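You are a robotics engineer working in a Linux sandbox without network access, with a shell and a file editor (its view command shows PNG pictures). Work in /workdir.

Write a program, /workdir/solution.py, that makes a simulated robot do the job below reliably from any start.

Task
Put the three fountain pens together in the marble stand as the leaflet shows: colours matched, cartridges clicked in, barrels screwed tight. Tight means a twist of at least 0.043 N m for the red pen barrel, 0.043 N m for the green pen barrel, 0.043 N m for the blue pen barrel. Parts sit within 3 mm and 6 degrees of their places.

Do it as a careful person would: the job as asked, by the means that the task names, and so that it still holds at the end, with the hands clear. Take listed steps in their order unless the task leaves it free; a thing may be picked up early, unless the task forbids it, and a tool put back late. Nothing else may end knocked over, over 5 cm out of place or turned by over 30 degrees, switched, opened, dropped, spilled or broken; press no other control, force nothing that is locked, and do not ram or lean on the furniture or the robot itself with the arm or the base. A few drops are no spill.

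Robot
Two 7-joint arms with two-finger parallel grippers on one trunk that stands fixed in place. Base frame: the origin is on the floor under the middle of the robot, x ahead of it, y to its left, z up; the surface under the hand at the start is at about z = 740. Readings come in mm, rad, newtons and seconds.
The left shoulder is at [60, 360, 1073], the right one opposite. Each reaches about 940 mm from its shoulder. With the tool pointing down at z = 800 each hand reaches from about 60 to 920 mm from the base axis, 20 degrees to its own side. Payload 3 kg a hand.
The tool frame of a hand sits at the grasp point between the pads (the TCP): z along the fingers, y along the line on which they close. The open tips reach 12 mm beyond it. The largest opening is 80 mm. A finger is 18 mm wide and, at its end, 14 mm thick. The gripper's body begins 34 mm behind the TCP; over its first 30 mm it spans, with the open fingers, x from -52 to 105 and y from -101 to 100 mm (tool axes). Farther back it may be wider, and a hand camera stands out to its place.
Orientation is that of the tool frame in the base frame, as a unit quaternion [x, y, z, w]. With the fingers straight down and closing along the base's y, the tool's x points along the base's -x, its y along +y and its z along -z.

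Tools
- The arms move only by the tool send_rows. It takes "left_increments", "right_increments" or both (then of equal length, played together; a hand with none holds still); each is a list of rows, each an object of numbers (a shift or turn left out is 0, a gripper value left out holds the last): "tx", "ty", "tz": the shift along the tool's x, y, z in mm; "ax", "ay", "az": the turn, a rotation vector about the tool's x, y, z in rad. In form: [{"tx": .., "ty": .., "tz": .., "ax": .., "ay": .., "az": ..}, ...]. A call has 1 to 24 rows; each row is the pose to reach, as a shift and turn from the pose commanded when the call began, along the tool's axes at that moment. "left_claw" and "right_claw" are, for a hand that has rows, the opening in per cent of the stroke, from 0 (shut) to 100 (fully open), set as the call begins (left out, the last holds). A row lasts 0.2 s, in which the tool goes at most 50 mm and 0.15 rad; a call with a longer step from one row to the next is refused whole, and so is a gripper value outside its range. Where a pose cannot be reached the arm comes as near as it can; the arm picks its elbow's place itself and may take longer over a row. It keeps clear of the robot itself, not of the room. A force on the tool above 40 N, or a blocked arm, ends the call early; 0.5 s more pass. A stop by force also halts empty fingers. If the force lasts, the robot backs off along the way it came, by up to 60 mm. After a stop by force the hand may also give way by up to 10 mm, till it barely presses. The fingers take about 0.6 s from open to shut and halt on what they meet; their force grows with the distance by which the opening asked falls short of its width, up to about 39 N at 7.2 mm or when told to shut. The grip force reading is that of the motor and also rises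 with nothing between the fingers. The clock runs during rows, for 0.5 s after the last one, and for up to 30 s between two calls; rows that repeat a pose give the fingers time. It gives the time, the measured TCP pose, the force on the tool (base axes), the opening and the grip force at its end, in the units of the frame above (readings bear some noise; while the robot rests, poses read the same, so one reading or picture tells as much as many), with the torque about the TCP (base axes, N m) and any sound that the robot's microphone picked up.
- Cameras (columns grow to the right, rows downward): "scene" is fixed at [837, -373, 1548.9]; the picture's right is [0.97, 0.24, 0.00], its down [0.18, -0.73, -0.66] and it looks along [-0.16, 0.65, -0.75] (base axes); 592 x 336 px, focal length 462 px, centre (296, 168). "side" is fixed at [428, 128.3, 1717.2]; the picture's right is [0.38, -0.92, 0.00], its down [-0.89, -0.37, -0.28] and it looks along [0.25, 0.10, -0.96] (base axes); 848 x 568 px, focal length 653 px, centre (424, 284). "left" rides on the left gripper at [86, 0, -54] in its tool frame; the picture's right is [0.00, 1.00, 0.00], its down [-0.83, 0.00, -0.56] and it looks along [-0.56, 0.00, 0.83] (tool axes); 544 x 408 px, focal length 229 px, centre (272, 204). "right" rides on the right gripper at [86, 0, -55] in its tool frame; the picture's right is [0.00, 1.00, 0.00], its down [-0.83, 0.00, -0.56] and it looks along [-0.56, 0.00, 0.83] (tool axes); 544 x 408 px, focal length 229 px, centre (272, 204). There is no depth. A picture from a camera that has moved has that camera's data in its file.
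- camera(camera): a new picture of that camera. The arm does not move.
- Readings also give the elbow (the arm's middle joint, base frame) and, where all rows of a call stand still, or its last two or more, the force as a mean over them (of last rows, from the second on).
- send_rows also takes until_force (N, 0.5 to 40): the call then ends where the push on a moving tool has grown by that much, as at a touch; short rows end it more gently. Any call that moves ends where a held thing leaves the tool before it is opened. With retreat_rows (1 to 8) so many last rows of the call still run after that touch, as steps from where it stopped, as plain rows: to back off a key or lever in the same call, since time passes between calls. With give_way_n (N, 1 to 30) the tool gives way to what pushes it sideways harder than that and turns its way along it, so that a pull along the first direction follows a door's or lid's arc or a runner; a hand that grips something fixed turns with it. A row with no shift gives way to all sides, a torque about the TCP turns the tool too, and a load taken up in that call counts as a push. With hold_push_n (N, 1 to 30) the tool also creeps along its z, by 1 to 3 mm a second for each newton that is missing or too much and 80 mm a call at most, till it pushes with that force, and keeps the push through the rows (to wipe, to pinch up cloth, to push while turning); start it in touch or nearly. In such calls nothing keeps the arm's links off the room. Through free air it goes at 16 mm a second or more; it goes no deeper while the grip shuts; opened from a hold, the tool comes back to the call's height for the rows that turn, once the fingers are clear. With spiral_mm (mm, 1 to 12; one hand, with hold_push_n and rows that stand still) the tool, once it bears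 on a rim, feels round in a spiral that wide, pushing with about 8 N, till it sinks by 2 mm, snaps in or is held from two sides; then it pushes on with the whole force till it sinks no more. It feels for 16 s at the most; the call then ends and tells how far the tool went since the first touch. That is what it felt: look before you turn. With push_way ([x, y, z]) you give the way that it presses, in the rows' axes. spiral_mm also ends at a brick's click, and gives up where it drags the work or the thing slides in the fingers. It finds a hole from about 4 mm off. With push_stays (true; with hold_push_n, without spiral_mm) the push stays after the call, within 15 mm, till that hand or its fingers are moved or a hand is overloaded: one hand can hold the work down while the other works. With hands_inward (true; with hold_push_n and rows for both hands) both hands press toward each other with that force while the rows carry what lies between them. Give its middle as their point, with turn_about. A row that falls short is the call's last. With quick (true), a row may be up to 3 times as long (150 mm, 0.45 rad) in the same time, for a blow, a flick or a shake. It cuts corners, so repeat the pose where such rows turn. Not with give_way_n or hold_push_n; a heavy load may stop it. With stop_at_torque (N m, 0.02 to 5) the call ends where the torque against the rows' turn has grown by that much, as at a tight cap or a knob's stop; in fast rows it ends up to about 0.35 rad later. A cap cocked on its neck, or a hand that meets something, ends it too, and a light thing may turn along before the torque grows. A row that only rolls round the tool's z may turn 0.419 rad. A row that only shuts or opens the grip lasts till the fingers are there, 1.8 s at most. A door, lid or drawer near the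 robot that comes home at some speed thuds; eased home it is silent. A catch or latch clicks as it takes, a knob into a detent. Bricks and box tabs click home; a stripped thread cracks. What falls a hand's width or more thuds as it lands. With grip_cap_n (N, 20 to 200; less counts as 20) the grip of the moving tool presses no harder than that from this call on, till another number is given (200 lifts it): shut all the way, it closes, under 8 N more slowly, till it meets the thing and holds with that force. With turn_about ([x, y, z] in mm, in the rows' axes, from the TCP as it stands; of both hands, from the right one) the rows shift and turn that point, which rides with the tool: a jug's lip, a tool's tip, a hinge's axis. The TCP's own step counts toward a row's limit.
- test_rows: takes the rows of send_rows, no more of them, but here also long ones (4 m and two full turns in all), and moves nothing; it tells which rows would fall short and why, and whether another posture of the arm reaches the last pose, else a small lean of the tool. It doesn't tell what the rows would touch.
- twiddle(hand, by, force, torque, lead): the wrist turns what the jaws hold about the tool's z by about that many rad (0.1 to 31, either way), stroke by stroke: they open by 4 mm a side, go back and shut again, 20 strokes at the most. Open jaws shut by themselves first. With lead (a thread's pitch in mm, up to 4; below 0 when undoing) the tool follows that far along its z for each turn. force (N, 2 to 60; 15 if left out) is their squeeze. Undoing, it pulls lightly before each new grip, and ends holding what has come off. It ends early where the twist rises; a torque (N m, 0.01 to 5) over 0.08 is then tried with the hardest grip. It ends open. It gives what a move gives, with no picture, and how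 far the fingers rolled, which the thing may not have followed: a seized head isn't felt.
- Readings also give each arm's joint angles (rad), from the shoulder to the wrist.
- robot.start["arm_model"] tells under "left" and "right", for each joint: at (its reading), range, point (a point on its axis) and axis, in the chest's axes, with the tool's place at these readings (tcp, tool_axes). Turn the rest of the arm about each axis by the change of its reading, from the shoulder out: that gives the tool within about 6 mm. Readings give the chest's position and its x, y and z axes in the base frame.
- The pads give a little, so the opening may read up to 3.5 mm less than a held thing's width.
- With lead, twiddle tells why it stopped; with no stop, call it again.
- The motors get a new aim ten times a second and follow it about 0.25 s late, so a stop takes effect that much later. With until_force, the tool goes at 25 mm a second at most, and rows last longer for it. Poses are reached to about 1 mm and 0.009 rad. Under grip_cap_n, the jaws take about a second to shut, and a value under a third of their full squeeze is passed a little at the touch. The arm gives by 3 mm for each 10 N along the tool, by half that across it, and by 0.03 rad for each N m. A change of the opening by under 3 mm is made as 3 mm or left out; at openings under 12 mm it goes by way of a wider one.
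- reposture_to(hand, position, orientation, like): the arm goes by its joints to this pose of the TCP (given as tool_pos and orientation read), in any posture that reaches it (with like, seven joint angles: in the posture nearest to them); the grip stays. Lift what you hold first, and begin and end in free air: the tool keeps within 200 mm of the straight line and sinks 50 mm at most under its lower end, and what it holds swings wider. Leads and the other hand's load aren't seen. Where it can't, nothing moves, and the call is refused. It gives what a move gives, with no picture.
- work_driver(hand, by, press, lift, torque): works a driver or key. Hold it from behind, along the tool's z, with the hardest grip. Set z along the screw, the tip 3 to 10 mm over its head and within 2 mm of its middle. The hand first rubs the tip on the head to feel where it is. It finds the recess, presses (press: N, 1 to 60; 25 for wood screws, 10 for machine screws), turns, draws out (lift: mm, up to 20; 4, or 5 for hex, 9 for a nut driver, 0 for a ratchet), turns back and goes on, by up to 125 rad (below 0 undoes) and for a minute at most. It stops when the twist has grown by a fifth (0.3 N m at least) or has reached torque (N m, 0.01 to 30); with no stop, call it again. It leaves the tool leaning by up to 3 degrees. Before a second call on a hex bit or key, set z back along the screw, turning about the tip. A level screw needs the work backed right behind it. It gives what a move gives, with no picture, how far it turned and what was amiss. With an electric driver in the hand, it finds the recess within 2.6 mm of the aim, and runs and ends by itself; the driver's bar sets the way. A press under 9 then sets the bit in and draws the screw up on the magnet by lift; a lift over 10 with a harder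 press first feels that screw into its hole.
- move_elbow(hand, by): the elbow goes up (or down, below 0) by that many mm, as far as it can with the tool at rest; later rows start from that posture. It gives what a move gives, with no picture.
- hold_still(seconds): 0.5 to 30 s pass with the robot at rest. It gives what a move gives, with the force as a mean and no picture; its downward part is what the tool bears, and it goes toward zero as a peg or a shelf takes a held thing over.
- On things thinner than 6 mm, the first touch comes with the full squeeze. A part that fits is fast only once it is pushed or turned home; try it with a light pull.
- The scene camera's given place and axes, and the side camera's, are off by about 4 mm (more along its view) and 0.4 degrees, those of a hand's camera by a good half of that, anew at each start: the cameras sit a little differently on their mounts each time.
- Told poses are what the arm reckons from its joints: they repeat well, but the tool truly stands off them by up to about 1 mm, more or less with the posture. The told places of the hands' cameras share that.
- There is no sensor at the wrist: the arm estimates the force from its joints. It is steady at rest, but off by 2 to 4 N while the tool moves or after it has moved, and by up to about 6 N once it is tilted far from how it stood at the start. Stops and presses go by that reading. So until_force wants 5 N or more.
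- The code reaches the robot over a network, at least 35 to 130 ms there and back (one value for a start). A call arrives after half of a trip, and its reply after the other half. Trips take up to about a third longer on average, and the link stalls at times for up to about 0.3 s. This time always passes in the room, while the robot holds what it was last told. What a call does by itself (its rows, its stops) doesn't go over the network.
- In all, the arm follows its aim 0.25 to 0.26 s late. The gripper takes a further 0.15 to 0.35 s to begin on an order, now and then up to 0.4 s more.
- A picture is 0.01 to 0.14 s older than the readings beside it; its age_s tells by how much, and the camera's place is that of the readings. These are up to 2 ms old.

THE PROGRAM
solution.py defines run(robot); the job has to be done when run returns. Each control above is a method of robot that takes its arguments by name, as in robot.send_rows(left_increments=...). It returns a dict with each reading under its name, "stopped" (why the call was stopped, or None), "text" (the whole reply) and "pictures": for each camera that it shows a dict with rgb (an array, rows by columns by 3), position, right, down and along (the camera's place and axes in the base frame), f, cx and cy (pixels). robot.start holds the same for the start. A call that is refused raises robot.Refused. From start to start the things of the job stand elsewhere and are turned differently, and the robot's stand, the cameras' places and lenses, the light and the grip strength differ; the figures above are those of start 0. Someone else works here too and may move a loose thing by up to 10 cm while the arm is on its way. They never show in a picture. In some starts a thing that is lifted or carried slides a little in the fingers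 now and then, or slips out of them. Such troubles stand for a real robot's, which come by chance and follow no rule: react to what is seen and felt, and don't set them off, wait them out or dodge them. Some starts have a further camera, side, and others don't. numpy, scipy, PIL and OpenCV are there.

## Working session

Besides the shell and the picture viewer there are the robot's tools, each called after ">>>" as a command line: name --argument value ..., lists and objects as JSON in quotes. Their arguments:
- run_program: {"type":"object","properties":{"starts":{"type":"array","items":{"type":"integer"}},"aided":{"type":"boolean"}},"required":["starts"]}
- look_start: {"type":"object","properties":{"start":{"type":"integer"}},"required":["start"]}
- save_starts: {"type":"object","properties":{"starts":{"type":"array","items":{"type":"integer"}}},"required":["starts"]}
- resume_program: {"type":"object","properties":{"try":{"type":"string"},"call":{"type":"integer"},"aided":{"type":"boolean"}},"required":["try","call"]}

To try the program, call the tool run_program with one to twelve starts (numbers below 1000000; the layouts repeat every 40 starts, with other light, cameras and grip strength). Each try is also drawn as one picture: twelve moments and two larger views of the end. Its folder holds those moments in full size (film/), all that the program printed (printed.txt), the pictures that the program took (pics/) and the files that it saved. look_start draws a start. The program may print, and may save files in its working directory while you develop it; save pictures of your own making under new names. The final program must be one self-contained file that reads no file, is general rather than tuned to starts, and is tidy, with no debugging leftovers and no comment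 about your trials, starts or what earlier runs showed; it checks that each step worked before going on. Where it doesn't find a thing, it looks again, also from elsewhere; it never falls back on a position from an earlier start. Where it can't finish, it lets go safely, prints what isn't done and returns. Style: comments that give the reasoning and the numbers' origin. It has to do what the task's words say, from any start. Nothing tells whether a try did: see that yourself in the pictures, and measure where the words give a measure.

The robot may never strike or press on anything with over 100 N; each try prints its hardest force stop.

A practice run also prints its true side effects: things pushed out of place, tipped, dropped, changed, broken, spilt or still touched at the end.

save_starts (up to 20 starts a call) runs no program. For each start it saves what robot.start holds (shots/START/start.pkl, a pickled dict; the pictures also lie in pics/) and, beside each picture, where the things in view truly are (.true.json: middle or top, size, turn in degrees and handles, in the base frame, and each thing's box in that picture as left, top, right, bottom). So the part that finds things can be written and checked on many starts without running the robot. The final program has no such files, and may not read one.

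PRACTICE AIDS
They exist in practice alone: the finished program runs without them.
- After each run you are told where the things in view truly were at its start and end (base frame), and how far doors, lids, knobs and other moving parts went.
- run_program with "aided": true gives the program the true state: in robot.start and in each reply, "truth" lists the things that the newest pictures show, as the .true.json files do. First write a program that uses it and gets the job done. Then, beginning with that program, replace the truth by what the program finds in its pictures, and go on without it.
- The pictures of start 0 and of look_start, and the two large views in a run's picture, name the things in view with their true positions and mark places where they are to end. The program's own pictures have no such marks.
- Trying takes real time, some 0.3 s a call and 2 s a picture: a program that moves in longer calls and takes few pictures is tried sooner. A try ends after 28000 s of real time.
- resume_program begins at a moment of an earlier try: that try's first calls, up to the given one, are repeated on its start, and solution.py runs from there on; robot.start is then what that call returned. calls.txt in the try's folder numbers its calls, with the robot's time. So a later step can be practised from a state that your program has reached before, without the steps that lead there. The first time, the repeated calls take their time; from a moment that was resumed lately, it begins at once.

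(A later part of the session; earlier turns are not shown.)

>>> run_program --starts '[4004,4005,4006,4007,4008,4010,4011,4012,4015,4016,4017,4018]'

```text
start 4004: the program ran to its end; ended at 964 s after 543 calls; force stops 0; side effects: none; picture: runs/043_start4004/film.png
truly, at the start (base frame, mm): marble pen stand middle [792.0, 423.0, 771.0], turned -81.0 degrees; red nib section middle [566.0, 329.0, 761.0], turned -102.0 degrees; green nib section middle [586.0, 427.0, 761.0], turned -102.0 degrees; blue nib section middle [576.0, 378.0, 761.0], turned -102.0 degrees; red ink cartridge middle [720.0, 218.0, 775.0], turned 146.0 degrees; red pen barrel middle [733.0, 149.0, 805.0], turned 146.0 degrees; green ink cartridge middle [692.0, 177.0, 775.0], turned 146.0 degrees; green pen barrel middle [789.0, 231.0, 805.0], turned 146.0 degrees; blue ink cartridge middle [748.0, 259.0, 775.0], turned 146.0 degrees; blue pen barrel middle [761.0, 190.0, 805.0], turned 146.0 degrees; shop door lever middle [389.0, 672.0, 1021.0], turned to -0.0 degrees (shut 0.0, open 40.0); pen rest middle [585.0, 376.0, 749.0], turned -102.0 degrees; dispenser cheek middle [670.0, -125.0, 766.0], turned -97.0 degrees; dispenser cheek middle [705.0, -65.0, 766.0], turned -83.0 degrees; spindle knob middle [670.0, -220.0, 756.0], turned 180.0 degrees; tape spindle middle [670.0, -320.0, 809.0], turned 180.0 degrees
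truly, at the end (base frame, mm): marble pen stand middle [792.0, 423.0, 771.0], turned -81.0 degrees; red nib section middle [781.0, 490.0, 797.0], turned -160.0 degrees; green nib section middle [792.0, 423.0, 797.0], turned 93.0 degrees; blue nib section middle [803.0, 356.0, 797.0], turned 112.0 degrees; red ink cartridge middle [781.0, 490.0, 846.0], turned 127.0 degrees; red pen barrel middle [781.0, 490.0, 860.0], turned 125.0 degrees; green ink cartridge middle [792.0, 423.0, 846.0], turned 7.0 degrees; green pen barrel middle [792.0, 423.0, 860.0], turned 36.0 degrees; blue ink cartridge middle [803.0, 356.0, 846.0], turned 66.0 degrees; blue pen barrel middle [803.0, 356.0, 860.0], turned -10.0 degrees; pen rest middle [585.0, 374.0, 749.0], turned -102.0 degrees; shop door lever middle [389.0, 672.0, 1021.0], turned to -0.0 degrees (shut 0.0, open 40.0); tape spindle middle [670.0, -320.0, 809.0], turned 180.0 degrees; spindle knob middle [670.0, -220.0, 756.0], turned 180.0 degrees; dispenser cheek middle [670.0, -125.0, 766.0], turned -97.0 degrees
truly, parts that move: shop door lever turns from 0 (shut) to 40 (open) degrees: -0 at the start, -0 to -0 on the way, -0 at the end
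the blue cartridge found nothing to rest on
all three pens are put together

start 4005: the program ran to its end; ended at 930 s after 519 calls; force stops 0; side effects: none; picture: runs/043_start4005/film.png
truly, at the start (base frame, mm): marble pen stand middle [749.0, 191.0, 771.0], turned 89.0 degrees; red nib section middle [637.0, 227.0, 761.0], turned -95.0 degrees; green nib section middle [646.0, 326.0, 761.0], turned -95.0 degrees; blue nib section middle [642.0, 277.0, 761.0], turned -95.0 degrees; red ink cartridge middle [601.0, 60.0, 775.0], turned 154.0 degrees; red pen barrel middle [624.0, -7.0, 805.0], turned 154.0 degrees; green ink cartridge middle [579.0, 15.0, 775.0], turned 154.0 degrees; green pen barrel middle [667.0, 83.0, 805.0], turned 154.0 degrees; blue ink cartridge middle [623.0, 105.0, 775.0], turned 154.0 degrees; blue pen barrel middle [646.0, 38.0, 805.0], turned 154.0 degrees; peg block middle [623.0, 49.0, 759.0], turned -116.0 degrees; dispenser cheek middle [670.0, -225.0, 766.0], turned -97.0 degrees; dispenser cheek middle [705.0, -165.0, 766.0], turned -83.0 degrees; pen rest middle [651.0, 276.0, 749.0], turned -95.0 degrees; spindle knob middle [670.0, -320.0, 756.0], turned 180.0 degrees; tape rail middle [800.0, -200.0, 752.0], turned -95.0 degrees
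truly, at the end (base frame, mm): marble pen stand middle [749.0, 191.0, 771.0], turned 89.0 degrees; red nib section middle [747.0, 123.0, 797.0], turned 133.0 degrees; green nib section middle [749.0, 191.0, 797.0], turned 100.0 degrees; blue nib section middle [750.0, 259.0, 797.0], turned -14.0 degrees; red ink cartridge middle [747.0, 123.0, 846.0], turned 53.0 degrees; red pen barrel middle [747.0, 123.0, 860.0], turned 106.0 degrees; green ink cartridge middle [749.0, 191.0, 846.0], turned 10.0 degrees; green pen barrel middle [749.0, 191.0, 860.0], turned -12.0 degrees; blue ink cartridge middle [750.0, 259.0, 846.0], turned -65.0 degrees; blue pen barrel middle [750.0, 259.0, 860.0], turned 49.0 degrees; shop door lever middle [389.0, 572.0, 1021.0], turned to -0.0 degrees (shut 0.0, open 40.0); pen rest middle [651.0, 276.0, 749.0], turned -95.0 degrees; dispenser cheek middle [670.0, -225.0, 766.0], turned -97.0 degrees; spindle knob middle [670.0, -320.0, 756.0], turned 180.0 degrees; tape spindle middle [670.0, -420.0, 809.0], turned 180.0 degrees; dispenser cheek middle [705.0, -165.0, 766.0], turned -83.0 degrees
truly, parts that move: shop door turns from 0 (shut) to 100 (open) degrees: 0 at the start, 0 to 0 on the way, 0 at the end; shop door lever turns from 0 (shut) to 40 (open) degrees: -0 at the start, -0 to -0 on the way, -0 at the end
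all three pens are put together

start 4006: the program ran to its end; ended at 1109 s after 567 calls; force stops 0; side effects: none; picture: runs/043_start4006/film.png
truly, at the start (base frame, mm): marble pen stand middle [798.0, 94.0, 771.0], turned 69.0 degrees; red nib section middle [666.0, 249.0, 761.0], turned -89.0 degrees; green nib section middle [664.0, 349.0, 761.0], turned -89.0 degrees; blue nib section middle [665.0, 299.0, 761.0], turned -89.0 degrees; red ink cartridge middle [593.0, 78.0, 775.0], turned -150.0 degrees; red pen barrel middle [661.0, 60.0, 805.0], turned -150.0 degrees; green ink cartridge middle [618.0, 34.0, 775.0], turned -150.0 degrees; green pen barrel middle [610.0, 146.0, 805.0], turned -150.0 degrees; blue ink cartridge middle [567.0, 121.0, 775.0], turned -150.0 degrees; blue pen barrel middle [636.0, 103.0, 805.0], turned -150.0 degrees; shop door lever middle [389.0, 572.0, 1021.0], turned to -0.0 degrees (shut 0.0, open 40.0); peg block middle [614.0, 90.0, 759.0], turned -60.0 degrees; pen rest middle [674.0, 299.0, 749.0], turned -89.0 degrees; dispenser cheek middle [705.0, -165.0, 766.0], turned -83.0 degrees; dispenser cheek middle [670.0, -225.0, 766.0], turned -97.0 degrees; spindle knob middle [670.0, -320.0, 756.0], turned 180.0 degrees
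truly, at the end (base frame, mm): marble pen stand middle [798.0, 94.0, 771.0], turned 69.0 degrees; red nib section middle [773.0, 31.0, 797.0], turned 72.0 degrees; green nib section middle [798.0, 94.0, 797.0], turned 116.0 degrees; blue nib section middle [822.0, 157.0, 797.0], turned 124.0 degrees; red ink cartridge middle [773.0, 31.0, 846.0], turned 58.0 degrees; red pen barrel middle [773.0, 31.0, 860.0], turned 74.0 degrees; green ink cartridge middle [798.0, 94.0, 846.0], turned 43.0 degrees; green pen barrel middle [798.0, 94.0, 860.0], turned 74.0 degrees; blue ink cartridge middle [822.0, 157.0, 846.0], turned 65.0 degrees; blue pen barrel middle [822.0, 157.0, 860.0], turned -99.0 degrees; shop door lever middle [389.0, 572.0, 1021.0], turned to -0.0 degrees (shut 0.0, open 40.0); tape spindle middle [670.0, -420.0, 809.0], turned 180.0 degrees; spindle knob middle [670.0, -320.0, 756.0], turned 180.0 degrees; dispenser cheek middle [670.0, -225.0, 766.0], turned -97.0 degrees; pen rest middle [674.0, 298.0, 749.0], turned -89.0 degrees; peg block middle [614.0, 90.0, 759.0], turned -60.0 degrees
truly, parts that move: shop door lever turns from 0 (shut) to 40 (open) degrees: -0 at the start, -0 to -0 on the way, -0 at the end
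all three pens are put together

start 4007: the program ran to its end; ended at 1192 s after 682 calls; force stops 0; side effects: none; picture: runs/043_start4007/film.png
truly, at the start (base frame, mm): marble pen stand middle [846.0, -211.0, 771.0], turned 53.0 degrees; red nib section middle [783.0, -52.0, 761.0], turned -138.0 degrees; green nib section middle [857.0, 15.0, 761.0], turned -138.0 degrees; blue nib section middle [820.0, -19.0, 761.0], turned -138.0 degrees; red ink cartridge middle [640.0, -188.0, 775.0], turned 114.0 degrees; red pen barrel middle [615.0, -255.0, 805.0], turned 114.0 degrees; green ink cartridge middle [594.0, -209.0, 775.0], turned 114.0 degrees; green pen barrel middle [706.0, -213.0, 805.0], turned 114.0 degrees; blue ink cartridge middle [685.0, -168.0, 775.0], turned 114.0 degrees; blue pen barrel middle [660.0, -234.0, 805.0], turned 114.0 degrees; dispenser cheek middle [527.0, -421.0, 766.0], turned -142.0 degrees; dispenser cheek middle [594.0, -403.0, 766.0], turned -128.0 degrees; spindle knob middle [460.0, -488.0, 756.0], turned 135.0 degrees; tape spindle middle [389.0, -559.0, 809.0], turned 135.0 degrees; peg block middle [650.0, -211.0, 759.0], turned -156.0 degrees; tape rail middle [636.0, -495.0, 752.0], turned -140.0 degrees
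truly, at the end (base frame, mm): marble pen stand middle [846.0, -211.0, 771.0], turned 53.0 degrees; red nib section middle [805.0, -265.0, 797.0], turned 38.0 degrees; green nib section middle [846.0, -211.0, 797.0], turned -31.0 degrees; blue nib section middle [888.0, -158.0, 797.0], turned -56.0 degrees; red ink cartridge middle [805.0, -265.0, 846.0], turned -51.0 degrees; red pen barrel middle [805.0, -265.0, 860.0], turned -111.0 degrees; green ink cartridge middle [846.0, -211.0, 846.0], turned 29.0 degrees; green pen barrel middle [846.0, -211.0, 860.0], turned -21.0 degrees; blue ink cartridge middle [888.0, -158.0, 846.0], turned 85.0 degrees; blue pen barrel middle [888.0, -158.0, 860.0], turned 155.0 degrees; dispenser cheek middle [527.0, -421.0, 766.0], turned -142.0 degrees; shop door middle [687.0, 546.0, 999.0], turned to 0.0 degrees (shut 0.0, open 100.0); dispenser cheek middle [594.0, -403.0, 766.0], turned -128.0 degrees; spindle knob middle [460.0, -488.0, 756.0], turned 135.0 degrees; tape spindle middle [389.0, -559.0, 809.0], turned 135.0 degrees; peg block middle [650.0, -211.0, 759.0], turned -156.0 degrees
truly, parts that move: shop door turns from 0 (shut) to 100 (open) degrees: 0 at the start, 0 to 0 on the way, 0 at the end; shop door lever turns from 0 (shut) to 40 (open) degrees: -0 at the start, -0 to -0 on the way, -0 at the end
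all three pens are put together

start 4008: the program ran to its end; ended at 1168 s after 621 calls; force stops 0; side effects: none; picture: runs/043_start4008/film.png
truly, at the start (base frame, mm): marble pen stand middle [742.0, 6.0, 771.0], turned 101.0 degrees; red nib section middle [656.0, 278.0, 761.0], turned -96.0 degrees; green nib section middle [666.0, 378.0, 761.0], turned -96.0 degrees; blue nib section middle [661.0, 328.0, 761.0], turned -96.0 degrees; red ink cartridge middle [576.0, 121.0, 775.0], turned 170.0 degrees; red pen barrel middle [617.0, 63.0, 805.0], turned 170.0 degrees; green ink cartridge middle [568.0, 71.0, 775.0], turned 170.0 degrees; green pen barrel middle [634.0, 161.0, 805.0], turned 170.0 degrees; blue ink cartridge middle [585.0, 170.0, 775.0], turned 170.0 degrees; blue pen barrel middle [626.0, 112.0, 805.0], turned 170.0 degrees; dispenser cheek middle [705.0, -165.0, 766.0], turned -83.0 degrees; dispenser cheek middle [670.0, -225.0, 766.0], turned -97.0 degrees; spindle knob middle [670.0, -320.0, 756.0], turned -180.0 degrees; tape rail middle [800.0, -200.0, 752.0], turned -95.0 degrees; pen rest middle [670.0, 327.0, 749.0], turned -96.0 degrees; tape spindle middle [670.0, -420.0, 809.0], turned -180.0 degrees
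truly, at the end (base frame, mm): marble pen stand middle [742.0, 6.0, 771.0], turned 101.0 degrees; red nib section middle [754.0, -61.0, 797.0], turned 140.0 degrees; green nib section middle [741.0, 6.0, 797.0], turned 123.0 degrees; blue nib section middle [729.0, 73.0, 797.0], turned 134.0 degrees; red ink cartridge middle [754.0, -61.0, 846.0], turned 54.0 degrees; red pen barrel middle [754.0, -61.0, 860.0], turned 9.0 degrees; green ink cartridge middle [741.0, 6.0, 846.0], turned 31.0 degrees; green pen barrel middle [741.0, 6.0, 860.0], turned -12.0 degrees; blue ink cartridge middle [729.0, 73.0, 846.0], turned 86.0 degrees; blue pen barrel middle [729.0, 73.0, 860.0], turned 35.0 degrees; shop door lever middle [389.0, 572.0, 1021.0], turned to -0.0 degrees (shut 0.0, open 40.0); tape spindle middle [670.0, -420.0, 809.0], turned -180.0 degrees; spindle knob middle [670.0, -320.0, 756.0], turned -180.0 degrees; dispenser cheek middle [670.0, -225.0, 766.0], turned -97.0 degrees; pen rest middle [670.0, 326.0, 749.0], turned -96.0 degrees; peg block middle [601.0, 116.0, 759.0], turned -100.0 degrees
truly, parts that move: shop door turns from 0 (shut) to 100 (open) degrees: 0 at the start, 0 to 0 on the way, 0 at the end; shop door lever turns from 0 (shut) to 40 (open) degrees: -0 at the start, -0 to -0 on the way, -0 at the end
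all three pens are put together

start 4010: the program ran to its end; ended at 993 s after 530 calls; force stops 0; side effects: none; picture: runs/043_start4010/film.png
truly, at the start (base frame, mm): marble pen stand middle [785.0, 136.0, 771.0], turned 51.0 degrees; red nib section middle [636.0, 374.0, 761.0], turned -95.0 degrees; green nib section middle [644.0, 473.0, 761.0], turned -95.0 degrees; blue nib section middle [640.0, 424.0, 761.0], turned -95.0 degrees; red ink cartridge middle [592.0, 83.0, 775.0], turned 172.0 degrees; red pen barrel middle [635.0, 27.0, 805.0], turned 172.0 degrees; green ink cartridge middle [585.0, 33.0, 775.0], turned 172.0 degrees; green pen barrel middle [648.0, 126.0, 805.0], turned 172.0 degrees; blue ink cartridge middle [598.0, 132.0, 775.0], turned 172.0 degrees; blue pen barrel middle [641.0, 76.0, 805.0], turned 172.0 degrees; pen rest middle [649.0, 423.0, 749.0], turned -95.0 degrees; dispenser cheek middle [670.0, -125.0, 766.0], turned -97.0 degrees; peg block middle [617.0, 79.0, 759.0], turned -98.0 degrees; dispenser cheek middle [705.0, -65.0, 766.0], turned -83.0 degrees; shop door lever middle [389.0, 672.0, 1021.0], turned to -0.0 degrees (shut 0.0, open 40.0); spindle knob middle [670.0, -220.0, 756.0], turned -180.0 degrees
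truly, at the end (base frame, mm): marble pen stand middle [785.0, 136.0, 771.0], turned 51.0 degrees; red nib section middle [742.0, 83.0, 797.0], turned 49.0 degrees; green nib section middle [785.0, 136.0, 797.0], turned 35.0 degrees; blue nib section middle [827.0, 189.0, 797.0], turned 130.0 degrees; red pen barrel middle [742.0, 83.0, 860.0], turned -57.0 degrees; green ink cartridge middle [785.0, 136.0, 846.0], turned -6.0 degrees; green pen barrel middle [785.0, 136.0, 860.0], turned 29.0 degrees; blue pen barrel middle [827.0, 189.0, 860.0], turned -12.0 degrees; shop door lever middle [389.0, 672.0, 1021.0], turned to -0.0 degrees (shut 0.0, open 40.0); tape spindle middle [670.0, -320.0, 809.0], turned -180.0 degrees; pen rest middle [649.0, 421.0, 749.0], turned -95.0 degrees; spindle knob middle [670.0, -220.0, 756.0], turned -180.0 degrees; dispenser cheek middle [670.0, -125.0, 766.0], turned -97.0 degrees; peg block middle [616.0, 79.0, 759.0], turned -97.0 degrees
truly, parts that move: shop door lever turns from 0 (shut) to 40 (open) degrees: -0 at the start, -0 to -0 on the way, -0 at the end
all three pens are put together

start 4011: the program ran to its end; ended at 928 s after 524 calls; force stops 0; side effects: none; picture: runs/043_start4011/film.png
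truly, at the start (base frame, mm): marble pen stand middle [790.0, 227.0, 771.0], turned 79.0 degrees; red nib section middle [609.0, 351.0, 761.0], turned -86.0 degrees; green nib section middle [601.0, 450.0, 761.0], turned -86.0 degrees; blue nib section middle [605.0, 401.0, 761.0], turned -86.0 degrees; red ink cartridge middle [674.0, 0.0, 775.0], turned -158.0 degrees; red pen barrel middle [739.0, -28.0, 805.0], turned -158.0 degrees; green ink cartridge middle [693.0, -47.0, 775.0], turned -158.0 degrees; green pen barrel middle [702.0, 65.0, 805.0], turned -158.0 degrees; blue ink cartridge middle [656.0, 46.0, 775.0], turned -158.0 degrees; blue pen barrel middle [721.0, 18.0, 805.0], turned -158.0 degrees; shop door lever middle [389.0, 622.0, 1021.0], turned to -0.0 degrees (shut 0.0, open 40.0); dispenser cheek middle [705.0, -115.0, 766.0], turned -83.0 degrees; pen rest middle [614.0, 401.0, 749.0], turned -86.0 degrees; dispenser cheek middle [670.0, -175.0, 766.0], turned -97.0 degrees; tape rail middle [800.0, -150.0, 752.0], turned -95.0 degrees; spindle knob middle [670.0, -270.0, 756.0], turned -180.0 degrees
truly, at the end (base frame, mm): marble pen stand middle [790.0, 227.0, 771.0], turned 79.0 degrees; red nib section middle [777.0, 160.0, 797.0], turned 112.0 degrees; green nib section middle [790.0, 227.0, 797.0], turned 116.0 degrees; blue nib section middle [802.0, 294.0, 797.0], turned 126.0 degrees; red ink cartridge middle [777.0, 160.0, 846.0], turned 37.0 degrees; red pen barrel middle [777.0, 160.0, 860.0], turned 93.0 degrees; green ink cartridge middle [790.0, 227.0, 846.0], turned 54.0 degrees; green pen barrel middle [790.0, 227.0, 860.0], turned 63.0 degrees; blue ink cartridge middle [802.0, 294.0, 846.0], turned 78.0 degrees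; blue pen barrel middle [802.0, 294.0, 860.0], turned 138.0 degrees; shop door lever middle [389.0, 622.0, 1021.0], turned to -0.0 degrees (shut 0.0, open 40.0); tape spindle middle [670.0, -370.0, 809.0], turned -180.0 degrees; pen rest middle [614.0, 400.0, 749.0], turned -86.0 degrees; spindle knob middle [670.0, -270.0, 756.0], turned -180.0 degrees; dispenser cheek middle [670.0, -175.0, 766.0], turned -97.0 degrees; orange tape roll middle [665.0, -495.0, 747.0], turned -180.0 degrees
truly, parts that move: shop door lever turns from 0 (shut) to 40 (open) degrees: -0 at the start, -0 to -0 on the way, -0 at the end
all three pens are put together

start 4012: the program ran to its end; ended at 997 s after 534 calls; force stops 0; side effects: none; picture: runs/043_start4012/film.png
truly, at the start (base frame, mm): marble pen stand middle [803.0, 175.0, 771.0], turned 108.0 degrees; red nib section middle [741.0, 348.0, 761.0], turned -61.0 degrees; green nib section middle [693.0, 436.0, 761.0], turned -61.0 degrees; blue nib section middle [717.0, 392.0, 761.0], turned -61.0 degrees; red ink cartridge middle [635.0, 91.0, 775.0], turned 171.0 degrees; red pen barrel middle [677.0, 34.0, 805.0], turned 171.0 degrees; green ink cartridge middle [628.0, 41.0, 775.0], turned 171.0 degrees; green pen barrel middle [692.0, 133.0, 805.0], turned 171.0 degrees; blue ink cartridge middle [642.0, 140.0, 775.0], turned 171.0 degrees; blue pen barrel middle [684.0, 84.0, 805.0], turned 171.0 degrees; shop door lever middle [389.0, 572.0, 1021.0], turned to -0.0 degrees (shut 0.0, open 40.0); peg block middle [660.0, 87.0, 759.0], turned -99.0 degrees; dispenser cheek middle [705.0, -165.0, 766.0], turned -83.0 degrees; dispenser cheek middle [670.0, -225.0, 766.0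], turned -97.0 degrees; pen rest middle [725.0, 397.0, 749.0], turned -61.0 degrees; shop door middle [100.0, 572.0, 999.0], turned to 0.0 degrees (shut 0.0, open 100.0)
truly, at the end (base frame, mm): marble pen stand middle [803.0, 175.0, 771.0], turned 108.0 degrees; red nib section middle [823.0, 110.0, 797.0], turned 128.0 degrees; green nib section middle [802.0, 175.0, 797.0], turned 123.0 degrees; blue nib section middle [782.0, 240.0, 797.0], turned 105.0 degrees; red ink cartridge middle [823.0, 110.0, 846.0], turned 44.0 degrees; red pen barrel middle [823.0, 110.0, 860.0], turned 18.0 degrees; green ink cartridge middle [802.0, 175.0, 846.0], turned 47.0 degrees; green pen barrel middle [802.0, 175.0, 860.0], turned 6.0 degrees; blue ink cartridge middle [782.0, 240.0, 846.0], turned 10.0 degrees; blue pen barrel middle [782.0, 240.0, 860.0], turned 13.0 degrees; shop door lever middle [389.0, 572.0, 1021.0], turned to -0.0 degrees (shut 0.0, open 40.0); dispenser cheek middle [670.0, -225.0, 766.0], turned -97.0 degrees; spindle knob middle [670.0, -320.0, 756.0], turned -180.0 degrees; tape spindle middle [670.0, -420.0, 809.0], turned -180.0 degrees; pen rest middle [726.0, 395.0, 749.0], turned -61.0 degrees; peg block middle [660.0, 87.0, 759.0], turned -99.0 degrees
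truly, parts that move: shop door lever turns from 0 (shut) to 40 (open) degrees: -0 at the start, -0 to -0 on the way, -0 at the end; shop door turns from 0 (shut) to 100 (open) degrees: 0 at the start, 0 to 0 on the way, 0 at the end
all three pens are put together

start 4015: the program ran to its end; ended at 947 s after 524 calls; force stops 0; side effects: none; picture: runs/043_start4015/film.png
truly, at the start (base frame, mm): marble pen stand middle [753.0, 373.0, 771.0], turned -78.0 degrees; red nib section middle [597.0, 386.0, 761.0], turned -89.0 degrees; green nib section middle [594.0, 486.0, 761.0], turned -89.0 degrees; blue nib section middle [595.0, 436.0, 761.0], turned -89.0 degrees; red ink cartridge middle [708.0, 115.0, 775.0], turned 148.0 degrees; red pen barrel middle [724.0, 46.0, 805.0], turned 148.0 degrees; green ink cartridge middle [682.0, 72.0, 775.0], turned 148.0 degrees; green pen barrel middle [777.0, 130.0, 805.0], turned 148.0 degrees; blue ink cartridge middle [735.0, 157.0, 775.0], turned 148.0 degrees; blue pen barrel middle [751.0, 88.0, 805.0], turned 148.0 degrees; shop door lever middle [389.0, 672.0, 1021.0], turned to -0.0 degrees (shut 0.0, open 40.0); pen rest middle [604.0, 437.0, 749.0], turned -89.0 degrees; shop door middle [100.0, 672.0, 999.0], turned to 0.0 degrees (shut 0.0, open 100.0); dispenser cheek middle [670.0, -125.0, 766.0], turned -97.0 degrees; dispenser cheek middle [705.0, -65.0, 766.0], turned -83.0 degrees
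truly, at the end (base frame, mm): marble pen stand middle [753.0, 373.0, 771.0], turned -78.0 degrees; red nib section middle [738.0, 440.0, 797.0], turned 161.0 degrees; green nib section middle [752.0, 373.0, 797.0], turned 109.0 degrees; blue nib section middle [766.0, 307.0, 797.0], turned 120.0 degrees; red ink cartridge middle [738.0, 440.0, 846.0], turned 45.0 degrees; red pen barrel middle [738.0, 440.0, 860.0], turned 94.0 degrees; green ink cartridge middle [752.0, 373.0, 846.0], turned -10.0 degrees; green pen barrel middle [752.0, 373.0, 860.0], turned 15.0 degrees; blue pen barrel middle [766.0, 307.0, 860.0], turned 79.0 degrees; pen rest middle [604.0, 436.0, 749.0], turned -89.0 degrees; tape spindle middle [670.0, -320.0, 809.0], turned -180.0 degrees; spindle knob middle [670.0, -220.0, 756.0], turned -180.0 degrees; dispenser cheek middle [670.0, -125.0, 766.0], turned -97.0 degrees
truly, parts that move: shop door lever turns from 0 (shut) to 40 (open) degrees: -0 at the start, -0 to -0 on the way, -0 at the end; shop door turns from 0 (shut) to 100 (open) degrees: 0 at the start, 0 to 0 on the way, 0 at the end
all three pens are put together

start 4016: the program ran to its end; ended at 1034 s after 583 calls; force stops 0; side effects: none; picture: runs/043_start4016/film.png
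truly, at the start (base frame, mm): marble pen stand middle [765.0, 137.0, 771.0], turned -116.0 degrees; red nib section middle [699.0, 295.0, 761.0], turned -58.0 degrees; green nib section middle [646.0, 380.0, 761.0], turned -58.0 degrees; blue nib section middle [672.0, 337.0, 761.0], turned -58.0 degrees; red ink cartridge middle [576.0, -3.0, 775.0], turned 169.0 degrees; red pen barrel middle [615.0, -61.0, 805.0], turned 169.0 degrees; green ink cartridge middle [566.0, -52.0, 775.0], turned 169.0 degrees; green pen barrel middle [634.0, 37.0, 805.0], turned 169.0 degrees; blue ink cartridge middle [585.0, 46.0, 775.0], turned 169.0 degrees; blue pen barrel middle [625.0, -12.0, 805.0], turned 169.0 degrees; shop door lever middle [389.0, 572.0, 1021.0], turned to -0.0 degrees (shut 0.0, open 40.0); peg block middle [600.0, -8.0, 759.0], turned -101.0 degrees; pen rest middle [680.0, 342.0, 749.0], turned -58.0 degrees; dispenser cheek middle [705.0, -165.0, 766.0], turned -83.0 degrees; dispenser cheek middle [670.0, -225.0, 766.0], turned -97.0 degrees; spindle knob middle [670.0, -320.0, 756.0], turned 180.0 degrees
truly, at the end (base frame, mm): marble pen stand middle [765.0, 138.0, 771.0], turned -116.0 degrees; red nib section middle [795.0, 199.0, 797.0], turned 130.0 degrees; green nib section middle [765.0, 138.0, 797.0], turned 146.0 degrees; blue nib section middle [735.0, 77.0, 797.0], turned 135.0 degrees; red ink cartridge middle [795.0, 199.0, 846.0], turned 56.0 degrees; red pen barrel middle [795.0, 199.0, 860.0], turned 125.0 degrees; green ink cartridge middle [765.0, 138.0, 846.0], turned 16.0 degrees; green pen barrel middle [765.0, 138.0, 860.0], turned -11.0 degrees; blue pen barrel middle [735.0, 77.0, 860.0], turned 19.0 degrees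; shop door lever middle [389.0, 572.0, 1021.0], turned to -0.0 degrees (shut 0.0, open 40.0); pen rest middle [680.0, 342.0, 749.0], turned -58.0 degrees; dispenser cheek middle [670.0, -225.0, 766.0], turned -97.0 degrees; spindle knob middle [670.0, -320.0, 756.0], turned 180.0 degrees; tape spindle middle [670.0, -420.0, 809.0], turned 180.0 degrees; dispenser cheek middle [705.0, -165.0, 766.0], turned -83.0 degrees; peg block middle [600.0, -8.0, 759.0], turned -101.0 degrees
truly, parts that move: shop door lever turns from 0 (shut) to 40 (open) degrees: -0 at the start, -0 to -0 on the way, -0 at the end
all three pens are put together

start 4017: the program ran to its end; ended at 929 s after 519 calls; force stops 0; side effects: none; picture: runs/043_start4017/film.png
truly, at the start (base frame, mm): marble pen stand middle [700.0, 139.0, 771.0], turned 4.0 degrees; red nib section middle [711.0, 334.0, 761.0], turned -118.0 degrees; green nib section middle [757.0, 422.0, 761.0], turned -118.0 degrees; blue nib section middle [734.0, 378.0, 761.0], turned -118.0 degrees; red ink cartridge middle [681.0, -5.0, 775.0], turned 160.0 degrees; red pen barrel middle [711.0, -69.0, 805.0], turned 160.0 degrees; green ink cartridge middle [664.0, -52.0, 775.0], turned 160.0 degrees; green pen barrel middle [745.0, 25.0, 805.0], turned 160.0 degrees; blue ink cartridge middle [698.0, 42.0, 775.0], turned 160.0 degrees; blue pen barrel middle [728.0, -22.0, 805.0], turned 160.0 degrees; dispenser cheek middle [670.0, -225.0, 766.0], turned -97.0 degrees; dispenser cheek middle [705.0, -165.0, 766.0], turned -83.0 degrees; shop door lever middle [389.0, 572.0, 1021.0], turned to -0.0 degrees (shut 0.0, open 40.0); peg block middle [704.0, -14.0, 759.0], turned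 -110.0 degrees; spindle knob middle [670.0, -320.0, 756.0], turned -180.0 degrees; tape rail middle [800.0, -200.0, 752.0], turned -95.0 degrees
truly, at the end (base frame, mm): marble pen stand middle [700.0, 139.0, 771.0], turned 4.0 degrees; red nib section middle [632.0, 134.0, 797.0], turned 102.0 degrees; green nib section middle [699.0, 139.0, 797.0], turned 110.0 degrees; blue nib section middle [767.0, 145.0, 797.0], turned 128.0 degrees; red ink cartridge middle [632.0, 134.0, 846.0], turned 39.0 degrees; red pen barrel middle [632.0, 134.0, 860.0], turned 49.0 degrees; green ink cartridge middle [699.0, 139.0, 846.0], turned 27.0 degrees; green pen barrel middle [699.0, 139.0, 860.0], turned 48.0 degrees; blue ink cartridge middle [767.0, 145.0, 846.0], turned 51.0 degrees; blue pen barrel middle [767.0, 145.0, 860.0], turned 79.0 degrees; shop door lever middle [389.0, 572.0, 1021.0], turned to -0.0 degrees (shut 0.0, open 40.0); tape spindle middle [670.0, -420.0, 809.0], turned -180.0 degrees; spindle knob middle [670.0, -320.0, 756.0], turned -180.0 degrees; dispenser cheek middle [670.0, -225.0, 766.0], turned -97.0 degrees; dispenser cheek middle [705.0, -165.0, 766.0], turned -83.0 degrees
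truly, parts that move: shop door lever turns from 0 (shut) to 40 (open) degrees: -0 at the start, -0 to -0 on the way, -0 at the end
all three pens are put together

start 4018: the program ran to its end; ended at 1123 s after 562 calls; force stops 0; side effects: none; picture: runs/043_start4018/film.png
truly, at the start (base frame, mm): marble pen stand middle [791.0, 113.0, 771.0], turned 73.0 degrees; red nib section middle [766.0, 351.0, 761.0], turned -60.0 degrees; green nib section middle [717.0, 438.0, 761.0], turned -60.0 degrees; blue nib section middle [742.0, 394.0, 761.0], turned -60.0 degrees; red ink cartridge middle [588.0, 100.0, 775.0], turned 154.0 degrees; red pen barrel middle [611.0, 33.0, 805.0], turned 154.0 degrees; green ink cartridge middle [566.0, 55.0, 775.0], turned 154.0 degrees; green pen barrel middle [654.0, 124.0, 805.0], turned 154.0 degrees; blue ink cartridge middle [609.0, 145.0, 775.0], turned 154.0 degrees; blue pen barrel middle [633.0, 79.0, 805.0], turned 154.0 degrees; shop door lever middle [389.0, 572.0, 1021.0], turned to -0.0 degrees (shut 0.0, open 40.0); peg block middle [610.0, 89.0, 759.0], turned -116.0 degrees; dispenser cheek middle [705.0, -165.0, 766.0], turned -83.0 degrees; dispenser cheek middle [670.0, -225.0, 766.0], turned -97.0 degrees; shop door middle [100.0, 572.0, 999.0], turned to 0.0 degrees (shut 0.0, open 100.0); spindle knob middle [670.0, -320.0, 756.0], turned -180.0 degrees
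truly, at the end (base frame, mm): marble pen stand middle [791.0, 112.0, 771.0], turned 73.0 degrees; red nib section middle [770.0, 47.0, 797.0], turned 105.0 degrees; green nib section middle [791.0, 112.0, 797.0], turned 136.0 degrees; blue nib section middle [811.0, 177.0, 797.0], turned 110.0 degrees; red ink cartridge middle [770.0, 47.0, 846.0], turned 32.0 degrees; red pen barrel middle [770.0, 47.0, 860.0], turned -19.0 degrees; green ink cartridge middle [791.0, 112.0, 846.0], turned 1.0 degrees; green pen barrel middle [791.0, 112.0, 860.0], turned 18.0 degrees; blue ink cartridge middle [811.0, 177.0, 846.0], turned 69.0 degrees; blue pen barrel middle [811.0, 177.0, 860.0], turned -12.0 degrees; shop door lever middle [389.0, 572.0, 1021.0], turned to -0.0 degrees (shut 0.0, open 40.0); dispenser cheek middle [670.0, -225.0, 766.0], turned -97.0 degrees; peg block middle [610.0, 89.0, 759.0], turned -116.0 degrees; spindle knob middle [670.0, -320.0, 756.0], turned -180.0 degrees; tape spindle middle [670.0, -420.0, 809.0], turned -180.0 degrees; dispenser cheek middle [705.0, -165.0, 766.0], turned -83.0 degrees
truly, parts that move: shop door lever turns from 0 (shut) to 40 (open) degrees: -0 at the start, -0 to -0 on the way, -0 at the end; shop door turns from 0 (shut) to 100 (open) degrees: 0 at the start, 0 to 0 on the way, 0 at the end
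all three pens are put together
```

View /workdir/runs/043_start4004/film.png

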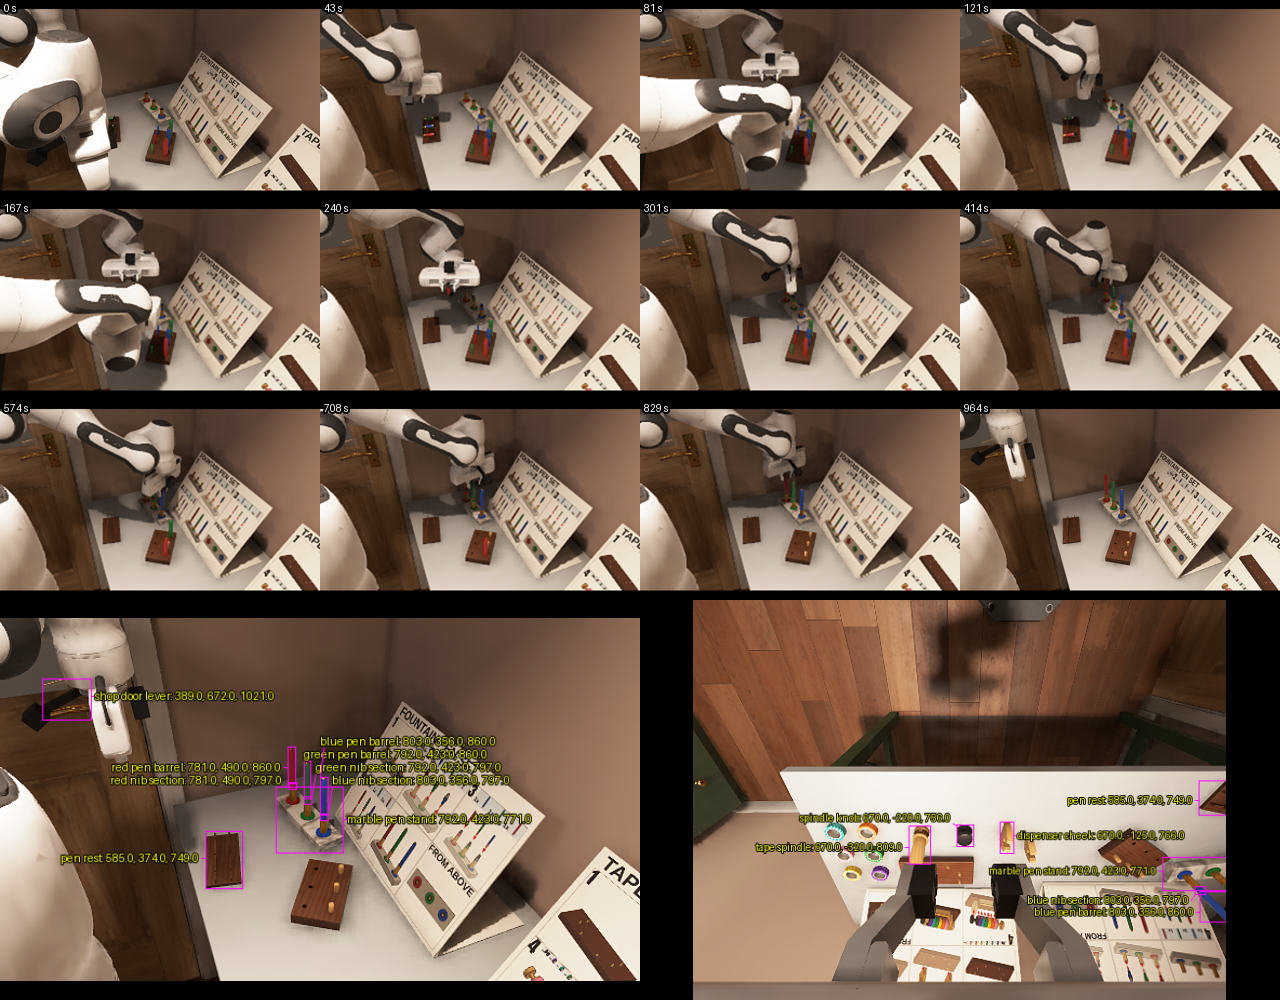

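View /workdir/runs/043_start4010/film.png

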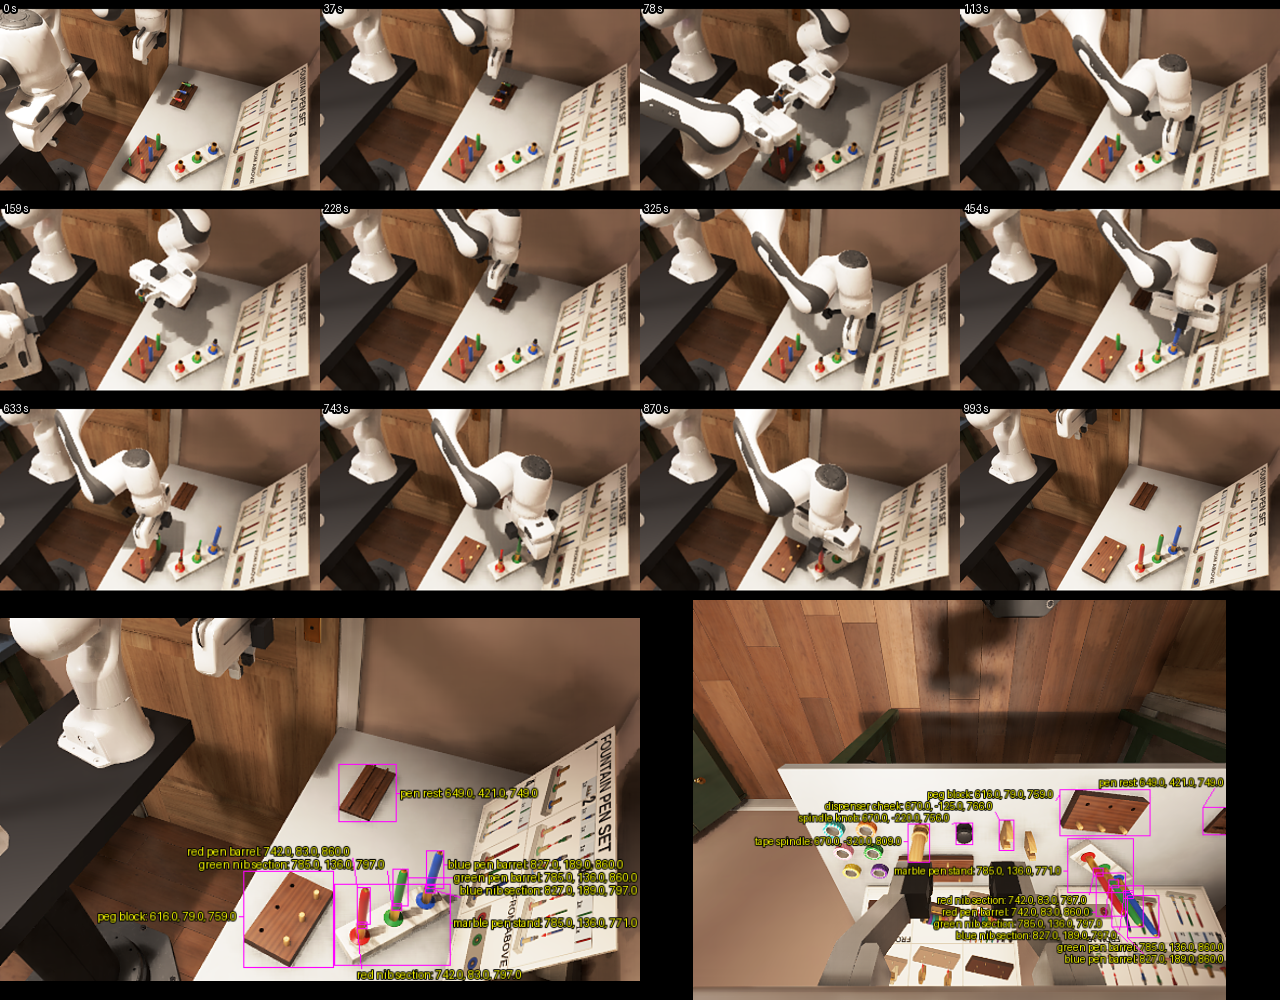

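```bash
cd /workdir && for d in runs/043_*; do echo $d $(grep -c -i click $d/calls.txt) $(wc -l < $d/calls.txt) "$(cat $d/printed.txt | tr '\n' '|')"; done; ls runs/043_start4004; head -5 runs/043_start4004/calls.txt | cut -c1-300
```

```text
runs/043_start4004 0 543 the blue cartridge found nothing to rest on|all three pens are put together|
runs/043_start4005 0 519 all three pens are put together|
runs/043_start4006 0 567 all three pens are put together|
runs/043_start4007 0 682 all three pens are put together|
runs/043_start4008 0 621 all three pens are put together|
runs/043_start4010 0 530 all three pens are put together|
runs/043_start4011 0 524 all three pens are put together|
runs/043_start4012 0 534 all three pens are put together|
runs/043_start4015 0 524 all three pens are put together|
runs/043_start4016 0 583 all three pens are put together|
runs/043_start4017 0 519 all three pens are put together|
runs/043_start4018 0 562 all three pens are put together|
calls.txt
film
film.png
pics
printed.txt
solution.py
1 6.0 s reposture_to
2 7.7 s reposture_to
3 7.8 s camera
4 9.8 s reposture_to
5 9.9 s camera
```

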